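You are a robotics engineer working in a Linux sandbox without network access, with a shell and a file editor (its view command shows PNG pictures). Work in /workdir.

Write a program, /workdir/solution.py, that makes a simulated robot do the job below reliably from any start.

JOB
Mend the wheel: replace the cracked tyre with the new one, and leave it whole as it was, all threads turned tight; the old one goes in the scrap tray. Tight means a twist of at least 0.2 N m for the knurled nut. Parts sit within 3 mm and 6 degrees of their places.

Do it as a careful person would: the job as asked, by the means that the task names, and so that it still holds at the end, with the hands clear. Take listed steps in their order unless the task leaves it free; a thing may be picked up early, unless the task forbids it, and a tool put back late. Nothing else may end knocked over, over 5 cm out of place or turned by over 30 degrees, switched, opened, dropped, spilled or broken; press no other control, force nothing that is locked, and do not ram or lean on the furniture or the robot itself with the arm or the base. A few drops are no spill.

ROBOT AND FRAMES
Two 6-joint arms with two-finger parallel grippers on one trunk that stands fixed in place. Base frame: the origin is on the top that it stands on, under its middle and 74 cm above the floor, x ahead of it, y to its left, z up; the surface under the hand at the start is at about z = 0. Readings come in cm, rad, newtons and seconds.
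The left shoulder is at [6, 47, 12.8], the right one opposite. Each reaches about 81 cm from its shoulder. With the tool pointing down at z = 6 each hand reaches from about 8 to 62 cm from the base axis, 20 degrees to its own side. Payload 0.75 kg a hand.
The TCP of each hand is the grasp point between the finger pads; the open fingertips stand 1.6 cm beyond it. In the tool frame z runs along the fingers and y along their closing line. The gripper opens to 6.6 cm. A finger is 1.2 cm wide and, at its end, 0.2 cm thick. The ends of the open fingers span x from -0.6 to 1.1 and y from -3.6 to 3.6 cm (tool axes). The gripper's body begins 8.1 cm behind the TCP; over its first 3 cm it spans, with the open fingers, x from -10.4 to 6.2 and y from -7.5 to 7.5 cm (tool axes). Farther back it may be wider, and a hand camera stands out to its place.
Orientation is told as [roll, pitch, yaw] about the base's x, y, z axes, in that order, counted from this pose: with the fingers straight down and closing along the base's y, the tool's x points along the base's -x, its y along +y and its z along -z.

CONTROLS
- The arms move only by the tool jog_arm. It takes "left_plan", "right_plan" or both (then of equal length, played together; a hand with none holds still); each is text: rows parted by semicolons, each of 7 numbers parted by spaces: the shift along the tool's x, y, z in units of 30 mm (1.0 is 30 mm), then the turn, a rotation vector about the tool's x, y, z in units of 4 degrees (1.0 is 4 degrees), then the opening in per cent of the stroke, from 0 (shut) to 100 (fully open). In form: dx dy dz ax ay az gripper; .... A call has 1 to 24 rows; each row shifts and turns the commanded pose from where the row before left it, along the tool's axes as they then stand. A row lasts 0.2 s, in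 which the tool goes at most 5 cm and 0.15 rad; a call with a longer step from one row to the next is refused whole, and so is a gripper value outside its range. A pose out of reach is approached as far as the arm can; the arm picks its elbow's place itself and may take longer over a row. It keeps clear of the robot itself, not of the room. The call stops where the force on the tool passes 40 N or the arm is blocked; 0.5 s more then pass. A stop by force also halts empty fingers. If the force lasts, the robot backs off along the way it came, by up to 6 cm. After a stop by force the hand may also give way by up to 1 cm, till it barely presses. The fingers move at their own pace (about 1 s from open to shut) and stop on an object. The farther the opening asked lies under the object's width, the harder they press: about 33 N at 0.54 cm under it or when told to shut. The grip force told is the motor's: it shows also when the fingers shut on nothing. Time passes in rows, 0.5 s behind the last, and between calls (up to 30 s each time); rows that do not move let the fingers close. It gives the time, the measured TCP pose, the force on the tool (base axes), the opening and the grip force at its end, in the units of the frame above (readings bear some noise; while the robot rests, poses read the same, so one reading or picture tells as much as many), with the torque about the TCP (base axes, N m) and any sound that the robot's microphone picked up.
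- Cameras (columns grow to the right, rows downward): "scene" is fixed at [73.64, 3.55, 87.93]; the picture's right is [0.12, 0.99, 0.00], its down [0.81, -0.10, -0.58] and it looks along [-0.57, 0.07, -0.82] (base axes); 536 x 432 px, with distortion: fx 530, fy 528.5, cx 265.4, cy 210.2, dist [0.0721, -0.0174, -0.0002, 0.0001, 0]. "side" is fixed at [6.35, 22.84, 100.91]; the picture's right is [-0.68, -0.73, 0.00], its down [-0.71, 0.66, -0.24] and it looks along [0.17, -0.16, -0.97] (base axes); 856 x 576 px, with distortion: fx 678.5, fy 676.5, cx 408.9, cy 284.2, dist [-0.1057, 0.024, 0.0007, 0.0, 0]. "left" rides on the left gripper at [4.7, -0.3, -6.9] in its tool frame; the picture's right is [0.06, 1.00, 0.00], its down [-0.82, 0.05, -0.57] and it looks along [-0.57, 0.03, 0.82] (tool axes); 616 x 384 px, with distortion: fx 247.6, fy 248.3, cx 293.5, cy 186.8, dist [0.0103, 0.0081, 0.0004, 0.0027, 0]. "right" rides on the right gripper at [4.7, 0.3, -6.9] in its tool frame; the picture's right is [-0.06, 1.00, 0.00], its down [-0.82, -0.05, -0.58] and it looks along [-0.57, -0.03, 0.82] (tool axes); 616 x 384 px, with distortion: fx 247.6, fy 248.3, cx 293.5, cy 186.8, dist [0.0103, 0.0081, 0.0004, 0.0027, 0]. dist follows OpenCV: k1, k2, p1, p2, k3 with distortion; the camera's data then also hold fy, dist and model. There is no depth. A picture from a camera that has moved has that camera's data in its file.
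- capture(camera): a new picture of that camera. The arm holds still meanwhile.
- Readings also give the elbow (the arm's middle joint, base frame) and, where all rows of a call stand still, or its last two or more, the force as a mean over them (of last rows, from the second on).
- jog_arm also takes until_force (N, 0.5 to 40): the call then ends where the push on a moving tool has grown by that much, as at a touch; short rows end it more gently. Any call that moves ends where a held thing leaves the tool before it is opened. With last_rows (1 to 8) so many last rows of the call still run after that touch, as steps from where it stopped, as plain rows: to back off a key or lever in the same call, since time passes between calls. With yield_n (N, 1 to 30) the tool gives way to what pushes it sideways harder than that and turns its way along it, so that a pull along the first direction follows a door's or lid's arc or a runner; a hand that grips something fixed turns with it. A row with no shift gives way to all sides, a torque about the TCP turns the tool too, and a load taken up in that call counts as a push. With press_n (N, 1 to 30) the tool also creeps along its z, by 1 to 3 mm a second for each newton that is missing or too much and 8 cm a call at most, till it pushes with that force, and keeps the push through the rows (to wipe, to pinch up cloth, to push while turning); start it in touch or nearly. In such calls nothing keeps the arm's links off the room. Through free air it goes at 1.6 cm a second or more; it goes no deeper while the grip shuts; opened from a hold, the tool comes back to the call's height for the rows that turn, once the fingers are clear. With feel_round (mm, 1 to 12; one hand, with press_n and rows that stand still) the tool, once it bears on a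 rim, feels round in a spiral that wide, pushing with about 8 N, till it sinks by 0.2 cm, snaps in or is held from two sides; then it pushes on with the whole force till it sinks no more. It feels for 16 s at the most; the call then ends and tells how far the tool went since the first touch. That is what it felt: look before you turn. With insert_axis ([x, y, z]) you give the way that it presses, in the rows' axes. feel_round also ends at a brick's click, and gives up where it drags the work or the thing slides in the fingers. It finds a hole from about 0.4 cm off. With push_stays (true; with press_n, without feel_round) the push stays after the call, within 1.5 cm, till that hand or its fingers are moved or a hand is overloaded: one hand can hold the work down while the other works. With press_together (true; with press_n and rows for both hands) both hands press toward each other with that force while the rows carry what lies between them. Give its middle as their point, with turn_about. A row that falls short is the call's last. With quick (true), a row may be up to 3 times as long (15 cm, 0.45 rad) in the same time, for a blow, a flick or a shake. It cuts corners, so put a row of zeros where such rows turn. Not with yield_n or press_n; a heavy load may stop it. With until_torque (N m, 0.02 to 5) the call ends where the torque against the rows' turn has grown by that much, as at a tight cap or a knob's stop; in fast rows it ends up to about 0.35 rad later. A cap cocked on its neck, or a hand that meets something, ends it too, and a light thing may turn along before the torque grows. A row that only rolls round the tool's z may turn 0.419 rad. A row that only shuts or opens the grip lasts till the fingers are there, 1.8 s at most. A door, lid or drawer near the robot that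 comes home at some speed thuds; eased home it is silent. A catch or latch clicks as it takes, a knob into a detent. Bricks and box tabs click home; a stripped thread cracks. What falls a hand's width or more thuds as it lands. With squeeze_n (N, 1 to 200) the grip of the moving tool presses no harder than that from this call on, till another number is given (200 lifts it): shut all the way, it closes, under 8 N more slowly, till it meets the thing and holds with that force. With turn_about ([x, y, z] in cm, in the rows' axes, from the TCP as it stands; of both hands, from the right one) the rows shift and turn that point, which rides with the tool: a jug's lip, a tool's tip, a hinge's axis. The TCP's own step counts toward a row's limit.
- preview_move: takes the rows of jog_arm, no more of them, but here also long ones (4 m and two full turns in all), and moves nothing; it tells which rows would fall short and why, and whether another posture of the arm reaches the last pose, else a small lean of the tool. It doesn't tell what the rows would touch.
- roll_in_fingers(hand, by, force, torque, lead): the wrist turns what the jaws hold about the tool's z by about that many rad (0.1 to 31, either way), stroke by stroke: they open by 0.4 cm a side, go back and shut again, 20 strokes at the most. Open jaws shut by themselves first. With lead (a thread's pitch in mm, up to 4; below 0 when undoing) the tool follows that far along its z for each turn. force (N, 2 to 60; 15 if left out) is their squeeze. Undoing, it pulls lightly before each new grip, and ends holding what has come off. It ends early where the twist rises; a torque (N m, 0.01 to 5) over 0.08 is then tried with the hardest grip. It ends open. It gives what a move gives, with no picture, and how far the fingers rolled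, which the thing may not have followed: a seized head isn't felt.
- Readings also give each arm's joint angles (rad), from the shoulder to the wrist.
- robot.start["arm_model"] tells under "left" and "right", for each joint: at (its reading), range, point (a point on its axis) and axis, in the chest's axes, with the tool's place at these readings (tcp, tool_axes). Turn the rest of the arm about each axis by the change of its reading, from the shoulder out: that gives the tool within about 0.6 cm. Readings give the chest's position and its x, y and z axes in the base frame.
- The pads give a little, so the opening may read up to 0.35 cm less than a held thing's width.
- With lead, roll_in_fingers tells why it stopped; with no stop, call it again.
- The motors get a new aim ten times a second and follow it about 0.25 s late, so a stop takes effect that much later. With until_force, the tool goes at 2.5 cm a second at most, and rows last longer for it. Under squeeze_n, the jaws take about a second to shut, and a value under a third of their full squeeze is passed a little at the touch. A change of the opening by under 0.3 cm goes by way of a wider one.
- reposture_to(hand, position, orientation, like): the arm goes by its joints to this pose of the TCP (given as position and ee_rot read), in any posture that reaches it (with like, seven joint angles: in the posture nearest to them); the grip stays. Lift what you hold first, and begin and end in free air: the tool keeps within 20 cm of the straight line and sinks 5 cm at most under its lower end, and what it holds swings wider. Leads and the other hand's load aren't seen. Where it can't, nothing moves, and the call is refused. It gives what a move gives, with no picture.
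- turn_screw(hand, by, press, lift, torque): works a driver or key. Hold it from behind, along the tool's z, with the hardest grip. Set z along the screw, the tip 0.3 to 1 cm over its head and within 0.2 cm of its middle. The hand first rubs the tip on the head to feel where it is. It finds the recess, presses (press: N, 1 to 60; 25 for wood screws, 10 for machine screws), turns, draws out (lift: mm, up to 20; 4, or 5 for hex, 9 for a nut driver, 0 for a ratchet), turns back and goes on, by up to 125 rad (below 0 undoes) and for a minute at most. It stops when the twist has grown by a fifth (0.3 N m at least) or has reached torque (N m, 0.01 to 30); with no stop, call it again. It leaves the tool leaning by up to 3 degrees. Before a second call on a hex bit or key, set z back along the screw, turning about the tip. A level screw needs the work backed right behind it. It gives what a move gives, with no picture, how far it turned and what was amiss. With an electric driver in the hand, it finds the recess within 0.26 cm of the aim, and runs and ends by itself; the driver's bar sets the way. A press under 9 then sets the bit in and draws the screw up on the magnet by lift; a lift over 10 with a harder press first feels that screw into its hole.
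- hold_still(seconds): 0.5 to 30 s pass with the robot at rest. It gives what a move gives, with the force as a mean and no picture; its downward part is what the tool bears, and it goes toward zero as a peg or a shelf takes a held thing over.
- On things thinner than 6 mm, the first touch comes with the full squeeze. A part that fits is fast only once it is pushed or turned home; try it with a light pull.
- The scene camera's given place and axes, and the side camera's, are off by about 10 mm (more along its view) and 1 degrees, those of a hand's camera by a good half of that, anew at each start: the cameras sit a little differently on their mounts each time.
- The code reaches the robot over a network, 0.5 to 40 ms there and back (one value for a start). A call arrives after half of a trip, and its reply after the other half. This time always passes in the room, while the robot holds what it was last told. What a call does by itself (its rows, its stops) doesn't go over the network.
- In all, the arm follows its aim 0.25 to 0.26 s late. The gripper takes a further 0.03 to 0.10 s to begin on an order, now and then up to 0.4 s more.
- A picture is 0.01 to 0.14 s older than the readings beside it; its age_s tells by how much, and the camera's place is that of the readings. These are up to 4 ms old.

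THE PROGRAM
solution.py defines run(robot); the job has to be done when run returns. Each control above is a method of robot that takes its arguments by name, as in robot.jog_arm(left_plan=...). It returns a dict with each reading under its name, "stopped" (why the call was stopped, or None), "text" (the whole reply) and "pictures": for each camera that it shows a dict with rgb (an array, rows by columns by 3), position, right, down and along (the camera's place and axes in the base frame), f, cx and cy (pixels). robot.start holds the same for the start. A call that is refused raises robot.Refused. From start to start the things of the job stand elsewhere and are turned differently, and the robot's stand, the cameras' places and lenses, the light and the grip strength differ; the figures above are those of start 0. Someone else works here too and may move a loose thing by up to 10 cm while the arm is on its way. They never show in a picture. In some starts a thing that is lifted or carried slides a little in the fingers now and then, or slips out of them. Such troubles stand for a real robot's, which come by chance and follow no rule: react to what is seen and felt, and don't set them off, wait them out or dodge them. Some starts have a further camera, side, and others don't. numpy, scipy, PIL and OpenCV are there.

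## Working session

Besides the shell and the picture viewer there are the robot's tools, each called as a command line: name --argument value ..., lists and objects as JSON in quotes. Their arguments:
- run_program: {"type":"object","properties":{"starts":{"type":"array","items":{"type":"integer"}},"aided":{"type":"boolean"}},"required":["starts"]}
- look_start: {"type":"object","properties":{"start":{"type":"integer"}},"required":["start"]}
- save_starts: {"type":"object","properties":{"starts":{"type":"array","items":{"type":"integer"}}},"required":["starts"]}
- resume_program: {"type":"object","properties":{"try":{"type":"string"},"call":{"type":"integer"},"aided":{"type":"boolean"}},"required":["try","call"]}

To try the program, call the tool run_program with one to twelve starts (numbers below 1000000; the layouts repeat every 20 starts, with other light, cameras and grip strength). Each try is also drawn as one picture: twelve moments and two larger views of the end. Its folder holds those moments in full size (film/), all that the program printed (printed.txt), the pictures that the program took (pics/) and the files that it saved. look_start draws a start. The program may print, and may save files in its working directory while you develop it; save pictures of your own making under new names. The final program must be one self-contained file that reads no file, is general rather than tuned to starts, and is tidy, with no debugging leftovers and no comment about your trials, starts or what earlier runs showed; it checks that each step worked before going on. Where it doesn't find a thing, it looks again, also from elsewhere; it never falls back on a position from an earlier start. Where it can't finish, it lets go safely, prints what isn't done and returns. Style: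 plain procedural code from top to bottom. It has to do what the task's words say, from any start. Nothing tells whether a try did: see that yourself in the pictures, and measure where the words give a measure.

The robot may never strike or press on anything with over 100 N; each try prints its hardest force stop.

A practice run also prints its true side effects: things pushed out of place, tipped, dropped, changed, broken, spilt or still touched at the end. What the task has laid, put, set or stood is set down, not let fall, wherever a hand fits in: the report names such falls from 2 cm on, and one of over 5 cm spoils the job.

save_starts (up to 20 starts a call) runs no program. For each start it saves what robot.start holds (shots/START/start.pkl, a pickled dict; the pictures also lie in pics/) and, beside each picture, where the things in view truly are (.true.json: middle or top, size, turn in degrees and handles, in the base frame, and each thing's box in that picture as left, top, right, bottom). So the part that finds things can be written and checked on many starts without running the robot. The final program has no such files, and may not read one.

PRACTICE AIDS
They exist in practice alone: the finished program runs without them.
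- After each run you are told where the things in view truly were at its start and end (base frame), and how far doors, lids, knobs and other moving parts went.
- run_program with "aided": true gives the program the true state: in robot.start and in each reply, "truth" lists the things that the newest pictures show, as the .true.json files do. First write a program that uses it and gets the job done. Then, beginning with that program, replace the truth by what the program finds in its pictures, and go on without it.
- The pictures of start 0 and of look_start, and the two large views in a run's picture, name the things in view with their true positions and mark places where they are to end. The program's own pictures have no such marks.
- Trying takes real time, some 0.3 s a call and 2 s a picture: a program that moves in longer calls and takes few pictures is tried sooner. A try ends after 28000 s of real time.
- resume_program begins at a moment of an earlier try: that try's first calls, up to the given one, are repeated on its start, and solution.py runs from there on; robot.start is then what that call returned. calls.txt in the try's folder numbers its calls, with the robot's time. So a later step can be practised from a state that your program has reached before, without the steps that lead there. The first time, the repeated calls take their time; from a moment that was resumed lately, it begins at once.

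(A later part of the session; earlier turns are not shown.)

run_program --starts '[0,1,9,4,18,7]' --aided true

```text
start 0: the program ran to its end; ended at 63 s after 54 calls; force stops 0; side effects: none; picture: runs/004_start0/film.png
truly, at the start (base frame, cm): new tyre middle [27.8, -15.2, 1.5], turned -81.0 degrees; clamp plate middle [31.5, 5.5, 9.9], turned -90.0 degrees; knurled nut middle [35.5, 5.5, 10.7], turned -90.0 degrees; knurled nut middle [29.5, 9.0, 10.7], turned -90.0 degrees; knurled nut middle [29.5, 2.0, 10.7], turned -90.0 degrees; cracked tyre middle [31.5, 5.5, 7.3], turned -90.0 degrees; scrap top [34.0, 33.5, 0.4], turned -90.0 degrees; scrap tray middle [34.0, 33.5, 1.5], turned -90.0 degrees; leaflet middle [56.7, 11.2, 13.3], turned -90.0 degrees
truly, at the end (base frame, cm): new tyre middle [27.8, -15.2, 1.5], turned -81.0 degrees; clamp plate middle [31.5, 5.5, 9.9], turned -90.0 degrees; knurled nut middle [35.5, 5.5, 10.7], turned -90.0 degrees; knurled nut middle [29.5, 9.0, 10.7], turned -90.0 degrees; knurled nut middle [29.5, 2.0, 10.7], turned -90.0 degrees; cracked tyre middle [31.5, 5.5, 7.3], turned -90.0 degrees; scrap top [34.0, 33.5, 0.4], turned -90.0 degrees; scrap tray middle [34.0, 33.5, 1.5], turned -90.0 degrees; leaflet middle [56.7, 11.2, 13.3], turned -90.0 degrees
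.11, -0.01] gap 6.59 0.1 
go t=31.0 cmd [31.5  5.5 17. ] err [ 0.12 -0.06 -0.05] rot [ 0.228 -0.23  -0.47 ] F [1.1, -1.0, 0.9] T [0.04, 0.04, -0.02] gap 6.59 0.0 
go t=33.4 cmd [31.5  5.5 17. ] err [ 0.05 -0.1  -0.08] rot [ 0.256 -0.017 -0.711] F [0.1, -1.4, 0.7] T [0.06, -0.04, -0.01] gap 6.59 0.2 
go t=35.7 cmd [31.5  5.5 17. ] err [ 0.05 -0.01 -0.29] rot [ 0.405  0.101 -0.206] F [1.9, -3.6, 0.5] T [0.06, 0.11, -0.03] gap 6.59 0.0 
go t=37.2 cmd [35.5  5.5 16. ] err [-0.15  0.04 -0.13] rot [ 0.115 -0.114  0.401] F [-4.8, 6.4, -3.4] T [-0.08, -0.03, -0.03] gap 6.59 0.0 
go t=39.7 cmd [29.5  9.  16. ] err [ 0.14 -0.11 -0.63] rot [0.929 0.341 0.296] F [3.4, -5.9, 1.5] T [0.04, 0.02, 0.04] gap 6.59 0.1 
go t=40.9 cmd [29.5  2.  16. ] err [0.07 0.48 0.02] rot [ 0.391 -0.106 -0.219] F [-3.5, 6.4, -2.4] T [-0.04, -0.04, -0.05] gap 6.59 0.1 
go t=42.4 cmd [31.5 10.5 22. ] err [ 0.26 -0.21 -0.64] rot [0.624 0.295 0.126] F [4.1, -6.9, 1.5] T [-0.04, -0.08, -0.02] gap 6.59 0.0 
go t=44.8 cmd [25.5  5.5 20. ] err [-0.01  0.35 -0.09] rot [ 0.516 -0.001 -0.286] F [-3.0, 5.5, -2.3] T [0.06, -0.01, -0.01] gap 6.59 0.1 
go t=47.5 cmd [22. 30. 26.] err [ 0.27 -0.27  0.13] rot [-0.161 -0.293  0.298] F [2.4, -2.7, 2.3] T [-0.04, -0.09, 0.06] gap 6.59 0.1 
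go t=49.8 cmd [ 19.5 -10.5  20. ] err [ 0.12 -0.19  0.24] rot [ 0.331 -0.389 -0.401] F [-1.2, -5.4, -2.4] T [0.09, 0.02, 0.04] gap 6.59 0.0 
go t=51.1 cmd [ 19.5 -10.5  10. ] err [0.23 0.16 0.55] rot [ 0.619 -0.499  0.142] F [-0.5, 0.1, 2.9] T [-0.06, 0.06, 0.02] gap 6.59 0.0 
go t=52.6 cmd [ 19.5 -10.5  10. ] err [0.22 0.14 0.49] rot [ 0.619 -0.499  0.142] F [-0.8, -0.1, 2.5] T [-0.1, 0.03, 0.01] gap 6.59 0.0 
go t=54.4 cmd [ 19.5 -10.5  10. ] err [0.21 0.12 0.42] rot [ 0.503 -0.389 -0.115] F [-1.5, -0.2, 1.6] T [-0.08, -0.04, 0.0] gap 4.57 0.0 
go t=56.1 cmd [ 19.5 -10.5  10. ] err [0.21 0.11 0.39] rot [ 0.504 -0.388 -0.001] F [0.4, 0.2, 1.4] T [-0.03, -0.03, 0.01] gap 2.59 0.0 
go t=57.8 cmd [ 19.5 -10.5  10. ] err [0.21 0.1  0.37] rot [ 0.504 -0.388 -0.001] F [-0.1, -0.6, 0.9] T [-0.02, -0.09, -0.01] gap 1.0 0.1 
go t=59.5 cmd [ 19.5 -10.5  10. ] err [0.22 0.1  0.34] rot [ 0.389 -0.277 -0.03 ] F [-1.3, 0.0, 0.4] T [-0.02, -0.03, 0.0] gap 0.0 26.2 
go t=61.1 cmd [ 19.5 -10.5  22. ] err [ 0.   -0.11 -0.93] rot [-0.838  0.153 -0.009] F [0.4, 1.3, -2.9] T [0.09, -0.09, 0.03] gap 6.55 0.0 
go t=63.4 cmd [ 22. -30.  26.] err [-0.11  0.01 -0.17] rot [ 0.553 -0.189 -0.297] F [3.3, 1.6, 1.8] T [0.04, -0.09, 0.02] gap 6.55 0.1

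start 1: the program ran to its end; ended at 63 s after 54 calls; force stops 0; side effects: none; picture: runs/004_start1/film.png
truly, at the start (base frame, cm): new tyre middle [20.4, -26.5, 1.5], turned 7.0 degrees; clamp plate middle [31.5, -4.5, 9.9], turned -90.0 degrees; knurled nut middle [35.5, -4.5, 10.7], turned -90.0 degrees; knurled nut middle [29.5, -1.0, 10.7], turned -90.0 degrees; knurled nut middle [29.5, -8.0, 10.7], turned -90.0 degrees; cracked tyre middle [31.5, -4.5, 7.3], turned -90.0 degrees; scrap top [34.0, 23.5, 0.4], turned -90.0 degrees; scrap tray middle [34.0, 23.5, 1.5], turned -90.0 degrees; leaflet middle [57.3, -2.2, 13.3], turned -83.0 degrees
truly, at the end (base frame, cm): new tyre middle [20.4, -26.5, 1.5], turned 7.0 degrees; clamp plate middle [31.5, -4.5, 9.9], turned -90.0 degrees; knurled nut middle [35.5, -4.5, 10.7], turned -90.0 degrees; knurled nut middle [29.5, -1.0, 10.7], turned -90.0 degrees; knurled nut middle [29.5, -8.0, 10.7], turned -90.0 degrees; cracked tyre middle [31.5, -4.5, 7.3], turned -90.0 degrees; scrap top [34.0, 23.5, 0.4], turned -90.0 degrees; scrap tray middle [34.0, 23.5, 1.5], turned -90.0 degrees
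] T [-0.09, 0.08, 0.0] gap 6.61 0.0 
go t=27.1 cmd [ 19.5 -20.5  10. ] err [0.05 0.14 0.33] rot [ 0.389 -0.277 -0.03 ] F [0.5, 0.9, 0.2] T [-0.08, 0.09, -0.01] gap 4.58 0.1 
go t=29.0 cmd [ 19.5 -20.5  10. ] err [0.05 0.14 0.29] rot [ 0.39  -0.277  0.085] F [0.1, 0.4, 1.9] T [-0.12, 0.07, -0.05] gap 2.61 0.0 
go t=30.8 cmd [ 19.5 -20.5  10. ] err [0.05 0.13 0.28] rot [ 0.39  -0.277  0.085] F [0.0, 0.0, 2.0] T [-0.06, 0.02, 0.0] gap 1.0 0.2 
go t=32.5 cmd [ 19.5 -20.5  10. ] err [0.08 0.12 0.26] rot [ 0.39  -0.277  0.085] F [0.4, 0.6, 0.9] T [-0.02, 0.02, 0.0] gap 0.0 25.3 
go t=34.0 cmd [ 19.5 -20.5  22. ] err [ 0.   -0.05 -0.49] rot [-0.952 -0.047  0.221] F [0.4, 0.1, -2.4] T [0.08, -0.1, 0.03] gap 6.53 0.2 
go t=37.4 cmd [31.5 -4.5 17. ] err [-0.12  0.04  0.1 ] rot [ 0.248 -0.143  0.092] F [-3.2, -5.4, -1.8] T [0.13, -0.02, -0.02] gap 6.53 0.1 
go t=39.7 cmd [31.5 -4.5 17. ] err [0.09 0.13 0.05] rot [-0.042 -0.156 -0.321] F [1.2, 3.0, 1.7] T [-0.08, 0.12, 0.01] gap 6.53 0.1 
go t=42.0 cmd [31.5 -4.5 17. ] err [ 0.08  0.06 -0.22] rot [-0.172 -0.115  0.012] F [1.7, 3.7, 2.2] T [-0.09, 0.07, 0.01] gap 6.53 0.1 
go t=44.4 cmd [31.5 -4.5 17. ] err [ 0.05 -0.03 -0.19] rot [-0.404  0.102 -0.172] F [-1.3, -2.3, -1.2] T [0.02, -0.06, -0.02] gap 6.53 0.1 
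go t=46.7 cmd [31.5 -4.5 17. ] err [ 0.06 -0.02 -0.18] rot [-0.401  0.113  0.412] F [-0.1, -1.2, 0.2] T [0.0, 0.04, 0.02] gap 6.53 0.0 
go t=49.0 cmd [31.5 -4.5 17. ] err [ 0.07 -0.02 -0.18] rot [-0.334  0.006  0.023] F [-2.8, -3.2, -1.7] T [0.07, 0.03, 0.01] gap 6.53 0.0 
go t=51.4 cmd [31.5 -4.5 17. ] err [ 0.07 -0.02 -0.17] rot [-0.433  0.051  0.206] F [0.4, -1.0, 0.3] T [0.04, 0.03, 0.0] gap 6.53 0.0 
go t=52.9 cmd [35.5 -4.5 16. ] err [-0.09 -0.1   0.02] rot [-0.286  0.058 -0.401] F [-4.3, -5.9, -0.8] T [-0.02, 0.04, 0.03] gap 6.53 0.1 
go t=55.3 cmd [29.5 -1.  16. ] err [ 0.02 -0.01 -0.02] rot [-0.243 -0.19  -0.298] F [-3.5, -5.7, -2.1] T [0.13, 0.0, -0.02] gap 6.53 0.0 
go t=56.4 cmd [29.5 -8.  16. ] err [ 0.11  0.18 -0.74] rot [-1.085  0.299 -0.295] F [3.5, 5.8, 1.3] T [-0.06, 0.11, -0.02] gap 6.53 0.0 
go t=57.5 cmd [31.5 -9.5 22. ] err [ 0.12  0.04 -1.07] rot [-1.198  0.562 -0.182] F [1.1, 0.0, -2.2] T [0.03, -0.14, -0.02] gap 6.53 0.1 
go t=59.9 cmd [25.5 -4.5 20. ] err [ 0.24 -0.11  0.11] rot [-0.286 -0.115  0.114] F [-1.7, -6.8, -2.5] T [0.1, -0.14, 0.02] gap 6.53 0.1 
go t=62.6 cmd [ 22. -30.  26.] err [0.12 0.25 0.03] rot [ 0.099 -0.058 -0.298] F [1.0, 2.3, 1.4] T [0.1, -0.12, -0.05] gap 6.53 0.0

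start 9: the program ran to its end; ended at 90 s after 78 calls; force stops 0; side effects: none; picture: runs/004_start9/film.png
truly, at the start (base frame, cm): new tyre middle [28.9, -23.2, 1.5], turned 142.0 degrees; clamp plate middle [26.5, 0.5, 9.9], turned -90.0 degrees; knurled nut middle [30.5, 0.5, 10.7], turned -90.0 degrees; knurled nut middle [24.5, 4.0, 10.7], turned -90.0 degrees; knurled nut middle [24.5, -3.0, 10.7], turned -90.0 degrees; cracked tyre middle [26.5, 0.5, 7.3], turned -90.0 degrees; scrap top [29.0, 28.5, 0.4], turned -90.0 degrees; scrap tray middle [29.0, 28.5, 1.5], turned -90.0 degrees; leaflet middle [55.6, 3.1, 13.3], turned -100.0 degrees
truly, at the end (base frame, cm): new tyre middle [28.9, -23.2, 1.5], turned 142.0 degrees; clamp plate middle [26.5, 0.5, 9.9], turned -90.0 degrees; knurled nut middle [30.5, 0.5, 10.7], turned -90.0 degrees; knurled nut middle [24.5, 4.0, 10.7], turned -90.0 degrees; knurled nut middle [24.5, -3.0, 10.7], turned -90.0 degrees; cracked tyre middle [26.5, 0.5, 7.3], turned -90.0 degrees; scrap top [29.0, 28.5, 0.4], turned -90.0 degrees; scrap tray middle [29.0, 28.5, 1.5], turned -90.0 degrees
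] gap 6.58 0.0 
go t=53.9 cmd [ 14.5 -15.5  10. ] err [0.06 0.08 0.02] rot [ 0.33  -0.611 -0.343] F [-0.1, -1.1, 1.7] T [-0.04, 0.08, -0.02] gap 4.59 0.0 
go t=55.6 cmd [ 14.5 -15.5  10. ] err [ 0.07  0.1  -0.02] rot [ 0.445 -0.61  -0.114] F [1.1, 0.9, 1.5] T [-0.14, 0.07, -0.05] gap 2.58 0.0 
go t=57.3 cmd [ 14.5 -15.5  10. ] err [ 0.05  0.09 -0.04] rot [ 0.331 -0.499 -0.143] F [0.2, 0.8, 1.0] T [-0.12, 0.01, 0.0] gap 1.0 0.1 
go t=59.0 cmd [ 14.5 -15.5  10. ] err [ 0.05  0.08 -0.06] rot [ 0.331 -0.499 -0.143] F [1.2, 0.3, 1.3] T [-0.11, 0.0, -0.02] gap 0.0 26.0 
go t=60.6 cmd [ 14.5 -15.5  22. ] err [-0.31 -0.11 -0.78] rot [-0.938 -0.255  0.394] F [0.6, 0.8, -2.9] T [0.14, -0.08, 0.02] gap 6.63 0.0 
go t=64.1 cmd [26.5  0.5 17. ] err [-0.01 -0.01 -0.05] rot [-0.15  -0.376  0.378] F [-2.7, -7.0, -2.2] T [0.12, -0.11, 0.0] gap 6.63 0.1 
go t=66.6 cmd [26.5  0.5 17. ] err [-0.02  0.05 -0.05] rot [-0.134 -0.341 -0.207] F [-1.2, -1.8, -0.7] T [0.08, -0.05, -0.02] gap 6.63 0.1 
go t=69.0 cmd [26.5  0.5 17. ] err [-0.02  0.05 -0.08] rot [-0.115 -0.286 -0.217] F [-2.5, -7.2, -1.9] T [0.1, -0.01, -0.04] gap 6.63 0.1 
go t=71.3 cmd [26.5  0.5 17. ] err [-0.01  0.05 -0.08] rot [-0.144 -0.248 -0.172] F [0.0, -1.6, 0.0] T [-0.01, 0.03, -0.01] gap 6.63 0.1 
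go t=73.7 cmd [26.5  0.5 17. ] err [ 0.03  0.   -0.33] rot [-0.286 -0.287  0.184] F [-2.5, -5.3, -2.2] T [0.11, 0.03, 0.02] gap 6.63 0.0 
go t=76.0 cmd [26.5  0.5 17. ] err [-0.02 -0.03  0.09] rot [-0.347 -0.202  0.424] F [-2.5, -7.2, -2.2] T [0.16, 0.0, 0.0] gap 6.63 0.0 
go t=78.3 cmd [26.5  0.5 17. ] err [ 0.    0.04 -0.31] rot [-0.292 -0.163  0.206] F [1.6, 4.7, 2.4] T [-0.12, -0.06, -0.02] gap 6.63 0.2 
go t=79.9 cmd [30.5  0.5 16. ] err [0.   0.05 0.04] rot [-0.229 -0.057 -0.115] F [-2.1, -4.7, -1.0] T [0.01, -0.01, 0.01] gap 6.63 0.0 
go t=82.4 cmd [24.5  4.  16. ] err [ 0.2  -0.14  0.07] rot [-0.103 -0.404 -0.413] F [-2.4, -6.9, -2.2] T [0.09, 0.01, -0.04] gap 6.63 0.0 
go t=83.6 cmd [24.5 -3.  16. ] err [ 0.02  0.21 -0.83] rot [-1.2    0.1   -0.178] F [2.6, 6.9, 0.5] T [-0.06, 0.09, 0.0] gap 6.63 0.1 
go t=84.7 cmd [26.5 -4.5 22. ] err [-0.04 -0.05 -1.22] rot [-1.498  0.274 -0.291] F [1.1, 1.2, -2.2] T [0.11, -0.01, -0.02] gap 6.63 0.1 
go t=87.0 cmd [20.5  0.5 20. ] err [ 0.   -0.16 -0.03] rot [-0.4   -0.287  0.228] F [-2.0, -6.0, -2.7] T [0.04, 0.04, 0.02] gap 6.63 0.0 
go t=90.1 cmd [ 22. -30.  26.] err [ 0.02  0.34 -0.13] rot [ 0.289 -0.301 -0.413] F [1.6, 1.7, 1.0] T [0.15, -0.06, 0.01] gap 6.63 0.0

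start 4: the program ran to its end; ended at 64 s after 54 calls; force stops 0; side effects: none; picture: runs/004_start4/film.png
truly, at the start (base frame, cm): new tyre middle [29.5, -26.2, 1.5], turned -115.0 degrees; clamp plate middle [26.5, -4.5, 9.9], turned -90.0 degrees; knurled nut middle [30.5, -4.5, 10.7], turned -90.0 degrees; knurled nut middle [24.5, -1.0, 10.7], turned -90.0 degrees; knurled nut middle [24.5, -8.0, 10.7], turned -90.0 degrees; cracked tyre middle [26.5, -4.5, 7.3], turned -90.0 degrees; scrap top [29.0, 23.5, 0.4], turned -90.0 degrees; leaflet middle [56.3, 1.5, 13.3], turned -105.0 degrees; scrap tray middle [29.0, 23.5, 1.5], turned -90.0 degrees
truly, at the end (base frame, cm): new tyre middle [29.5, -26.2, 1.5], turned -115.0 degrees; clamp plate middle [26.5, -4.5, 9.9], turned -90.0 degrees; knurled nut middle [30.5, -4.5, 10.7], turned -90.0 degrees; knurled nut middle [24.5, -1.0, 10.7], turned -90.0 degrees; knurled nut middle [24.5, -8.0, 10.7], turned -90.0 degrees; cracked tyre middle [26.5, -4.5, 7.3], turned -90.0 degrees; scrap top [29.0, 23.5, 0.4], turned -90.0 degrees; scrap tray middle [29.0, 23.5, 1.5], turned -90.0 degrees
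0.1, 0.09, -0.01] gap 6.6 0.1 
go t=28.0 cmd [ 14.5 -20.5  10. ] err [0.1  0.12 0.29] rot [ 0.675 -0.389 -0.116] F [-0.7, 0.3, 3.0] T [-0.12, 0.11, -0.02] gap 4.62 0.0 
go t=29.8 cmd [ 14.5 -20.5  10. ] err [0.1  0.11 0.26] rot [ 0.675 -0.389 -0.116] F [0.3, 0.6, 1.5] T [-0.15, 0.07, 0.0] gap 2.61 0.0 
go t=31.6 cmd [ 14.5 -20.5  10. ] err [0.1  0.09 0.24] rot [ 0.618 -0.389 -0.116] F [0.7, 0.3, 0.7] T [-0.04, 0.02, -0.01] gap 1.01 0.0 
go t=33.3 cmd [ 14.5 -20.5  10. ] err [0.11 0.07 0.22] rot [ 0.618 -0.389 -0.001] F [-0.4, 0.9, 0.9] T [0.01, 0.05, -0.08] gap 0.05 26.1 
go t=34.9 cmd [ 14.5 -20.5  22. ] err [ 0.05 -0.04 -0.52] rot [-0.811 -0.26   0.164] F [0.0, 0.4, -2.2] T [0.12, -0.11, 0.04] gap 6.62 0.0 
go t=38.3 cmd [26.5 -4.5 17. ] err [ 0.03 -0.12  0.04] rot [-0.016 -0.256 -0.08 ] F [-2.0, -6.1, -1.8] T [0.17, -0.02, 0.0] gap 6.62 0.0 
go t=40.7 cmd [26.5 -4.5 17. ] err [ 0.11 -0.05  0.06] rot [-0.014 -0.206 -0.378] F [-2.1, -2.4, -0.7] T [0.04, -0.01, 0.02] gap 6.62 0.1 
go t=43.1 cmd [26.5 -4.5 17. ] err [ 0.11 -0.03  0.06] rot [-0.001 -0.172 -0.619] F [-1.1, -3.0, -0.2] T [0.05, 0.02, -0.01] gap 6.62 0.0 
go t=45.5 cmd [26.5 -4.5 17. ] err [ 0.1  -0.02  0.06] rot [-0.016 -0.256 -0.4  ] F [-1.3, -2.3, 0.1] T [0.05, 0.0, -0.03] gap 6.62 0.1 
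go t=47.8 cmd [26.5 -4.5 17. ] err [ 0.13 -0.02  0.05] rot [ 0.    -0.286  0.126] F [-1.8, -4.4, -0.8] T [0.13, 0.02, 0.0] gap 6.62 0.1 
go t=50.2 cmd [26.5 -4.5 17. ] err [0.1  0.01 0.04] rot [-0.013 -0.206  0.08 ] F [-2.6, -3.4, -1.4] T [0.13, 0.01, 0.01] gap 6.62 0.0 
go t=52.6 cmd [26.5 -4.5 17. ] err [0.06 0.02 0.03] rot [ 0.042 -0.156  0.206] F [-0.4, 0.3, 0.7] T [0.04, 0.01, 0.01] gap 6.62 0.0 
go t=54.2 cmd [30.5 -4.5 16. ] err [-0.1  -0.04  0.08] rot [ 0.114 -0.115 -0.401] F [-3.0, -5.8, -2.2] T [0.08, -0.04, 0.0] gap 6.62 0.0 
go t=56.6 cmd [24.5 -1.  16. ] err [ 0.09 -0.08  0.1 ] rot [-0.058 -0.099 -0.584] F [-2.7, -6.1, -2.0] T [0.13, -0.04, 0.0] gap 6.62 0.1 
go t=57.8 cmd [24.5 -8.  16. ] err [ 0.03  0.25 -0.59] rot [-0.83   0.283 -0.297] F [2.8, 5.9, 1.0] T [-0.1, 0.11, 0.0] gap 6.62 0.0 
go t=58.9 cmd [26.5 -9.5 22. ] err [ 0.04  0.15 -1.12] rot [-1.169  0.611 -0.183] F [-0.1, 0.5, -3.1] T [0.09, -0.03, -0.01] gap 6.62 0.1 
go t=61.4 cmd [20.5 -4.5 20. ] err [ 0.13 -0.21  0.1 ] rot [-0.115 -0.286 -0.229] F [-2.1, -4.0, -1.0] T [-0.08, 0.09, -0.03] gap 6.62 0.0 
go t=64.2 cmd [ 22. -30.  26.] err [0.23 0.23 0.08] rot [ 0.487 -0.417 -0.528] F [2.8, 2.4, 1.6] T [0.09, -0.14, -0.01] gap 6.62 0.0

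start 18: the program ran to its end; ended at 90 s after 78 calls; force stops 0; side effects: none; picture: runs/004_start18/film.png
truly, at the start (base frame, cm): new tyre middle [23.1, -27.5, 1.5], turned -74.0 degrees; clamp plate middle [31.5, 0.5, 9.9], turned -90.0 degrees; knurled nut middle [35.5, 0.5, 10.7], turned -90.0 degrees; knurled nut middle [29.5, 4.0, 10.7], turned -90.0 degrees; knurled nut middle [29.5, -3.0, 10.7], turned -90.0 degrees; cracked tyre middle [31.5, 0.5, 7.3], turned -90.0 degrees; scrap top [34.0, 28.5, 0.4], turned -90.0 degrees; scrap tray middle [34.0, 28.5, 1.5], turned -90.0 degrees; leaflet middle [60.7, -7.6, 13.3], turned -99.0 degrees
truly, at the end (base frame, cm): new tyre middle [23.1, -27.5, 1.5], turned -74.0 degrees; clamp plate middle [31.5, 0.5, 9.9], turned -90.0 degrees; knurled nut middle [35.5, 0.5, 10.7], turned -90.0 degrees; knurled nut middle [29.5, 4.0, 10.7], turned -90.0 degrees; knurled nut middle [29.5, -3.0, 10.7], turned -90.0 degrees; cracked tyre middle [31.5, 0.5, 7.3], turned -90.0 degrees; scrap top [34.0, 28.5, 0.4], turned -90.0 degrees; scrap tray middle [34.0, 28.5, 1.5], turned -90.0 degrees
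p 6.61 0.0 
go t=54.0 cmd [ 19.5 -15.5  10. ] err [0.08 0.13 0.37] rot [ 0.388 -0.555 -0.128] F [-0.3, 0.3, 2.5] T [-0.04, 0.08, 0.02] gap 4.61 0.0 
go t=55.7 cmd [ 19.5 -15.5  10. ] err [0.07 0.11 0.35] rot [ 0.331 -0.61  -0.113] F [0.5, 0.5, 1.1] T [-0.05, 0.08, -0.01] gap 2.6 0.0 
go t=57.4 cmd [ 19.5 -15.5  10. ] err [0.07 0.09 0.32] rot [ 0.331 -0.61  -0.113] F [-0.2, 0.6, 0.8] T [0.04, 0.04, -0.01] gap 0.98 0.0 
go t=59.2 cmd [ 19.5 -15.5  10. ] err [0.06 0.07 0.3 ] rot [ 0.331 -0.61  -0.113] F [0.2, 0.9, 0.7] T [0.01, 0.04, 0.03] gap 0.03 25.8 
go t=60.7 cmd [ 19.5 -15.5  22. ] err [ 0.   -0.1  -0.71] rot [-1.052  0.009  0.279] F [-0.2, 0.1, -3.8] T [0.05, -0.09, 0.02] gap 6.61 0.1 
go t=64.0 cmd [31.5  0.5 17. ] err [-0.02 -0.06  0.11] rot [-0.363 -0.056  0.091] F [-4.9, -9.0, -3.1] T [0.05, 0.01, -0.01] gap 6.61 0.0 
go t=66.5 cmd [31.5  0.5 17. ] err [0.07 0.1  0.01] rot [-0.142 -0.214 -0.206] F [2.5, 2.9, 1.7] T [-0.04, 0.0, 0.0] gap 6.61 0.1 
go t=68.8 cmd [31.5  0.5 17. ] err [0.07 0.01 0.08] rot [-0.287 -0.171 -0.389] F [-2.0, -5.0, -1.0] T [0.07, 0.0, -0.01] gap 6.61 0.1 
go t=71.2 cmd [31.5  0.5 17. ] err [0.02 0.04 0.07] rot [-0.206 -0.013 -0.114] F [-1.6, -1.9, 0.5] T [-0.03, -0.02, -0.01] gap 6.61 0.1 
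go t=73.5 cmd [31.5  0.5 17. ] err [ 0.12  0.04 -0.24] rot [-0.401 -0.173  0.184] F [-2.9, -3.8, -3.5] T [0.14, -0.03, -0.01] gap 6.61 0.0 
go t=75.8 cmd [31.5  0.5 17. ] err [ 0.07  0.07 -0.29] rot [-0.384 -0.024  0.195] F [0.2, 0.1, -1.2] T [-0.09, 0.0, 0.02] gap 6.61 0.1 
go t=78.2 cmd [31.5  0.5 17. ] err [ 0.04  0.08 -0.28] rot [-0.462  0.     0.435] F [0.1, -0.9, 0.1] T [-0.09, -0.04, -0.01] gap 6.61 0.0 
go t=79.7 cmd [35.5  0.5 16. ] err [-0.06  0.    0.07] rot [-0.172 -0.229 -0.   ] F [-1.7, -2.6, -1.0] T [0.09, -0.02, 0.04] gap 6.61 0.0 
go t=81.9 cmd [29.5  4.  16. ] err [ 1.52 -0.84 -0.41] rot [ -0.264  -0.161 -13.705] F [0.7, 1.8, 0.8] T [-0.13, -0.02, -0.05] gap 6.61 0.2 
go t=83.1 cmd [29.5 -3.  16. ] err [-0.32 -0.49 -0.8 ] rot [ -0.953   0.066 -13.415] F [3.6, 7.2, 1.3] T [-0.06, 0.04, 0.01] gap 6.61 0.1 
go t=84.2 cmd [31.5 -4.5 22. ] err [-0.68 -1.1  -1.34] rot [ -1.356   0.296 -13.469] F [-0.3, -0.2, -3.4] T [0.06, -0.05, -0.02] gap 6.61 0.0 
go t=86.7 cmd [25.5  0.5 20. ] err [ 0.69 -0.08  0.03] rot [ -0.241  -0.087 -13.293] F [-3.1, -8.4, -3.6] T [0.04, -0.11, 0.04] gap 6.61 0.1 
go t=89.8 cmd [ 22. -30.  26.] err [-6.36  2.   -0.07] rot [  0.483  -0.505 -13.591] F [0.5, 3.4, 2.3] T [0.09, -0.04, -0.01] gap 6.61 0.0

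start 7: the program ran to its end; ended at 64 s after 54 calls; force stops 0; side effects: none; picture: runs/004_start7/film.png
truly, at the start (base frame, cm): new tyre middle [23.5, -26.5, 1.5], turned 144.0 degrees; clamp plate middle [26.5, 5.5, 9.9], turned -90.0 degrees; knurled nut middle [30.5, 5.5, 10.7], turned -90.0 degrees; knurled nut middle [24.5, 9.0, 10.7], turned -90.0 degrees; knurled nut middle [24.5, 2.0, 10.7], turned -90.0 degrees; cracked tyre middle [26.5, 5.5, 7.3], turned -90.0 degrees; scrap top [29.0, 33.5, 0.4], turned -90.0 degrees; scrap tray middle [29.0, 33.5, 1.5], turned -90.0 degrees; leaflet middle [53.3, 6.0, 13.3], turned -86.0 degrees
truly, at the end (base frame, cm): new tyre middle [23.5, -26.5, 1.5], turned 144.0 degrees; clamp plate middle [26.5, 5.5, 9.9], turned -90.0 degrees; knurled nut middle [30.5, 5.5, 10.7], turned -90.0 degrees; knurled nut middle [24.5, 9.0, 10.7], turned -90.0 degrees; knurled nut middle [24.5, 2.0, 10.7], turned -90.0 degrees; cracked tyre middle [26.5, 5.5, 7.3], turned -90.0 degrees; scrap top [29.0, 33.5, 0.4], turned -90.0 degrees; scrap tray middle [29.0, 33.5, 1.5], turned -90.0 degrees; leaflet middle [53.3, 6.0, 13.3], turned -86.0 degrees
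1.0, 2.0, 0.1] T [-0.04, -0.03, 0.01] gap 6.6 0.0 
go t=31.2 cmd [26.5  5.5 17. ] err [0.07 0.01 0.04] rot [-0.001 -0.229 -0.413] F [-1.7, 2.9, -0.5] T [-0.05, -0.08, 0.0] gap 6.6 0.1 
go t=33.5 cmd [26.5  5.5 17. ] err [0.07 0.01 0.03] rot [ 0.042 -0.157 -0.309] F [-0.6, 0.9, 0.9] T [0.01, -0.06, -0.01] gap 6.6 0.1 
go t=35.9 cmd [26.5  5.5 17. ] err [0.06 0.   0.03] rot [ 0.057 -0.099 -0.321] F [-1.5, 3.4, -0.8] T [-0.07, -0.07, 0.02] gap 6.6 0.1 
go t=37.4 cmd [30.5  5.5 16. ] err [-0.09 -0.04  0.13] rot [-0.114 -0.115  0.516] F [-3.3, 4.4, -2.0] T [-0.1, -0.01, 0.03] gap 6.6 0.1 
go t=39.8 cmd [24.5  9.  16. ] err [ 0.25 -0.25 -0.54] rot [0.751 0.305 0.412] F [2.3, -5.7, 0.4] T [-0.08, 0.01, 0.01] gap 6.6 0.0 
go t=40.9 cmd [24.5  2.  16. ] err [0.03 0.09 0.12] rot [0.256 0.015 0.011] F [-1.6, 5.3, -2.3] T [-0.09, 0.0, 0.02] gap 6.6 0.1 
go t=42.5 cmd [26.5 10.5 22. ] err [ 0.02 -0.35 -0.44] rot [0.553 0.188 0.183] F [2.7, -4.6, 1.1] T [-0.1, -0.05, -0.01] gap 6.6 0.1 
go t=44.9 cmd [20.5  5.5 20. ] err [0.06 0.18 0.01] rot [ 0.401 -0.116 -0.401] F [-1.2, 5.1, -1.9] T [0.04, 0.04, -0.01] gap 6.6 0.1 
go t=47.6 cmd [22. 30. 26.] err [ 0.06 -0.21 -0.03] rot [-0.219 -0.194  0.413] F [1.9, -2.5, 1.7] T [-0.17, -0.08, 0.01] gap 6.6 0.0 
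go t=49.9 cmd [ 14.5 -10.5  20. ] err [-0.09 -0.18  0.04] rot [ 0.102 -0.277 -0.43 ] F [-0.9, -5.4, -2.8] T [0.08, 0.01, -0.03] gap 6.56 0.0 
go t=51.3 cmd [ 14.5 -10.5  10. ] err [0.1  0.25 0.71] rot [ 0.618 -0.389 -0.059] F [-0.5, 0.2, 0.9] T [-0.07, 0.08, -0.02] gap 6.56 0.0 
go t=52.8 cmd [ 14.5 -10.5  10. ] err [0.1  0.21 0.66] rot [ 0.618 -0.389 -0.059] F [0.1, 0.7, 2.1] T [-0.09, 0.07, -0.02] gap 6.56 0.1 
go t=54.7 cmd [ 14.5 -10.5  10. ] err [0.12 0.16 0.5 ] rot [ 0.504 -0.444 -0.044] F [0.4, 2.1, 1.2] T [-0.07, 0.04, -0.01] gap 4.61 0.0 
go t=56.7 cmd [ 14.5 -10.5  10. ] err [0.11 0.15 0.48] rot [ 0.504 -0.499  0.028] F [-0.3, -1.2, 1.4] T [0.01, -0.05, -0.01] gap 2.6 0.1 
go t=58.4 cmd [ 14.5 -10.5  10. ] err [0.14 0.13 0.46] rot [ 0.389 -0.554  0.043] F [-0.1, 0.4, 0.8] T [0.02, 0.05, 0.02] gap 0.98 0.0 
go t=60.2 cmd [ 14.5 -10.5  10. ] err [0.13 0.11 0.45] rot [ 0.39  -0.499  0.143] F [-1.0, -0.8, 0.6] T [0.09, -0.07, 0.0] gap 0.01 25.8 
go t=61.7 cmd [ 14.5 -10.5  22. ] err [ 0.01 -0.05 -0.74] rot [-1.08  -0.04   0.222] F [0.3, -0.3, -2.1] T [0.09, -0.03, 0.01] gap 6.55 0.1 
go t=64.0 cmd [ 22. -30.  26.] err [ 0.09  0.14 -0.02] rot [ 0.545 -0.316 -0.183] F [2.0, 3.5, 2.0] T [0.08, -0.13, -0.02] gap 6.55 0.1
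```

```bash
cd /workdir; cat > vis0.py <<'EOF'
import numpy as np, cv2, pickle, glob
from scipy.spatial.transform import Rotation as Rot
from scipy.optimize import least_squares
from scipy import ndimage as ndi
np.set_printoptions(precision=3, suppress=True, linewidth=170)
R0 = np.diag([-1.0, 1.0, -1.0])
def frame(R, p):
    T = np.eye(4); T[:3, :3] = R; T[:3, 3] = p; return T
def twist(v): return frame(Rot.from_rotvec(v[3:6]).as_matrix(), v[:3])
def untwist(T): return np.r_[T[:3, 3], Rot.from_matrix(T[:3, :3]).as_rotvec()]
inv = np.linalg.inv
def apply(T, P): return np.asarray(P) @ T[:3, :3].T + T[:3, 3]
def tool_pose(r, h): return frame(Rot.from_euler('xyz', r[h + '_ee_rot']).as_matrix() @ R0, r[h + '_position'])
def cam_pose(pic):
    u, _, vt = np.linalg.svd(np.array([pic['right'], pic['down'], pic['along']]).T)
    return frame(u @ vt, pic['position'])
def project(pic, P):
    k1, k2, p1, p2, k3 = pic.get('dist', np.zeros(5))
    z = np.maximum(P[..., 2], 1e-3)
    x, y = P[..., 0] / z, P[..., 1] / z
    r2 = np.minimum(x * x + y * y, 4.0)
    s = 1 + r2 * (k1 + r2 * (k2 + r2 * k3))
    u = x * s + 2 * p1 * x * y + p2 * (r2 + 2 * x * x)
    v = y * s + p1 * (r2 + 2 * y * y) + 2 * p2 * x * y
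    return np.stack([pic['f'] * u + pic['cx'], pic.get('fy', pic['f']) * v + pic['cy']], -1)
def rays(pic, uv):
    K = np.array([[pic['f'], 0, pic['cx']], [0, pic.get('fy', pic['f']), pic['cy']], [0, 0, 1]])
    n = cv2.undistortPoints(np.asarray(uv, float).reshape(-1, 1, 2), K, np.array(pic['dist'], float)).reshape(-1, 2)
    return np.c_[n, np.ones(len(n))]
def sample(img, uv):
    return cv2.remap(img, uv[..., 0].astype('f4'), uv[..., 1].astype('f4'), cv2.INTER_LINEAR, borderMode=cv2.BORDER_REPLICATE)
def deg(v): return np.r_[v[:3], np.degrees(v[3:6])]
def show(pic, pts, out, s=3, box=None, gamma=0.7):
    im = ((pic['rgb'] / 255.) ** gamma * 255).astype('u1')[..., ::-1]
    im = cv2.resize(im, None, fx=s, fy=s, interpolation=cv2.INTER_CUBIC)
    for P, c in pts:
        for u, v in P:
            if abs(u) < 5000 and abs(v) < 5000: cv2.circle(im, (int(((u + .5) * s - .5) * 16), int(((v + .5) * s - .5) * 16)), 20, c, -1, cv2.LINE_AA, 4)
    if box: im = im[box[1] * s:box[3] * s, box[0] * s:box[2] * s]
    if out: cv2.imwrite(out, im)
    return im
EOF
cat > a1.py <<'EOF'
from vis0 import *
for s in (0,1,9):
    L=pickle.load(open(f'runs/004_start{s}/log.pkl','rb'))
    for h in ('left','right'):
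        M=[untwist(inv(tool_pose(r,h))@cam_pose(r['pictures'][h])) for t,r,c in L if h in r['pictures']]
        print(s,h,deg(np.mean(M,0)),deg(np.std(M,0)), r['pictures'][h]['cx'] if 0 else '')
        p=L[0][1]['pictures'][h]; print({k:p[k] for k in ('f','fy','cx','cy','dist')})
ims=[]
for s in (0,1,9):
    L=pickle.load(open(f'runs/004_start{s}/log.pkl','rb'))
    F=[r['pictures']['left'] for t,r,c in L if t=='fing_left']
    ims.append(np.hstack([show(F[i],[],None,1,gamma=0.5) for i in (0,2,4)]))
cv2.imwrite('v/a.png',np.vstack(ims))
EOF
python3 a1.py
```

```text
0 left [  4.747  -0.241  -6.85  -28.091 -26.471  83.548] [0.047 0.046 0.023 0.056 0.039 0.036] 
{'f': 247.6, 'fy': 248.3, 'cx': 293.5, 'cy': 186.8, 'dist': array([0.01 , 0.008, 0.   , 0.003, 0.   ])}
0 right [  4.696   0.235  -6.839 -26.827 -28.493  90.172] [0.022 0.026 0.009 0.024 0.046 0.046] 
{'f': 247.6, 'fy': 248.3, 'cx': 293.5, 'cy': 186.8, 'dist': array([0.01 , 0.008, 0.   , 0.003, 0.   ])}
1 left [  4.758  -0.339  -6.848 -28.061 -26.423  83.619] [0.022 0.046 0.019 0.01  0.045 0.055] 
{'f': 247.6, 'fy': 248.3, 'cx': 293.5, 'cy': 186.8, 'dist': array([0.01 , 0.008, 0.   , 0.003, 0.   ])}
1 right [  4.92    0.308  -6.676 -26.88  -28.53   90.215] [0.016 0.031 0.016 0.043 0.04  0.037] 
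{'f': 247.6, 'fy': 248.3, 'cx': 293.5, 'cy': 186.8, 'dist': array([0.01 , 0.008, 0.   , 0.003, 0.   ])}
9 left [  4.662  -0.318  -6.868 -28.089 -26.416  83.555] [0.044 0.043 0.014 0.045 0.037 0.039] 
{'f': 247.6, 'fy': 248.3, 'cx': 293.5, 'cy': 186.8, 'dist': array([0.01 , 0.008, 0.   , 0.003, 0.   ])}
9 right [  4.72    0.295  -6.83  -26.883 -28.518  90.154] [0.02  0.017 0.011 0.045 0.051 0.035] 
{'f': 247.6, 'fy': 248.3, 'cx': 293.5, 'cy': 186.8, 'dist': array([0.01 , 0.008, 0.   , 0.003, 0.   ])}
```

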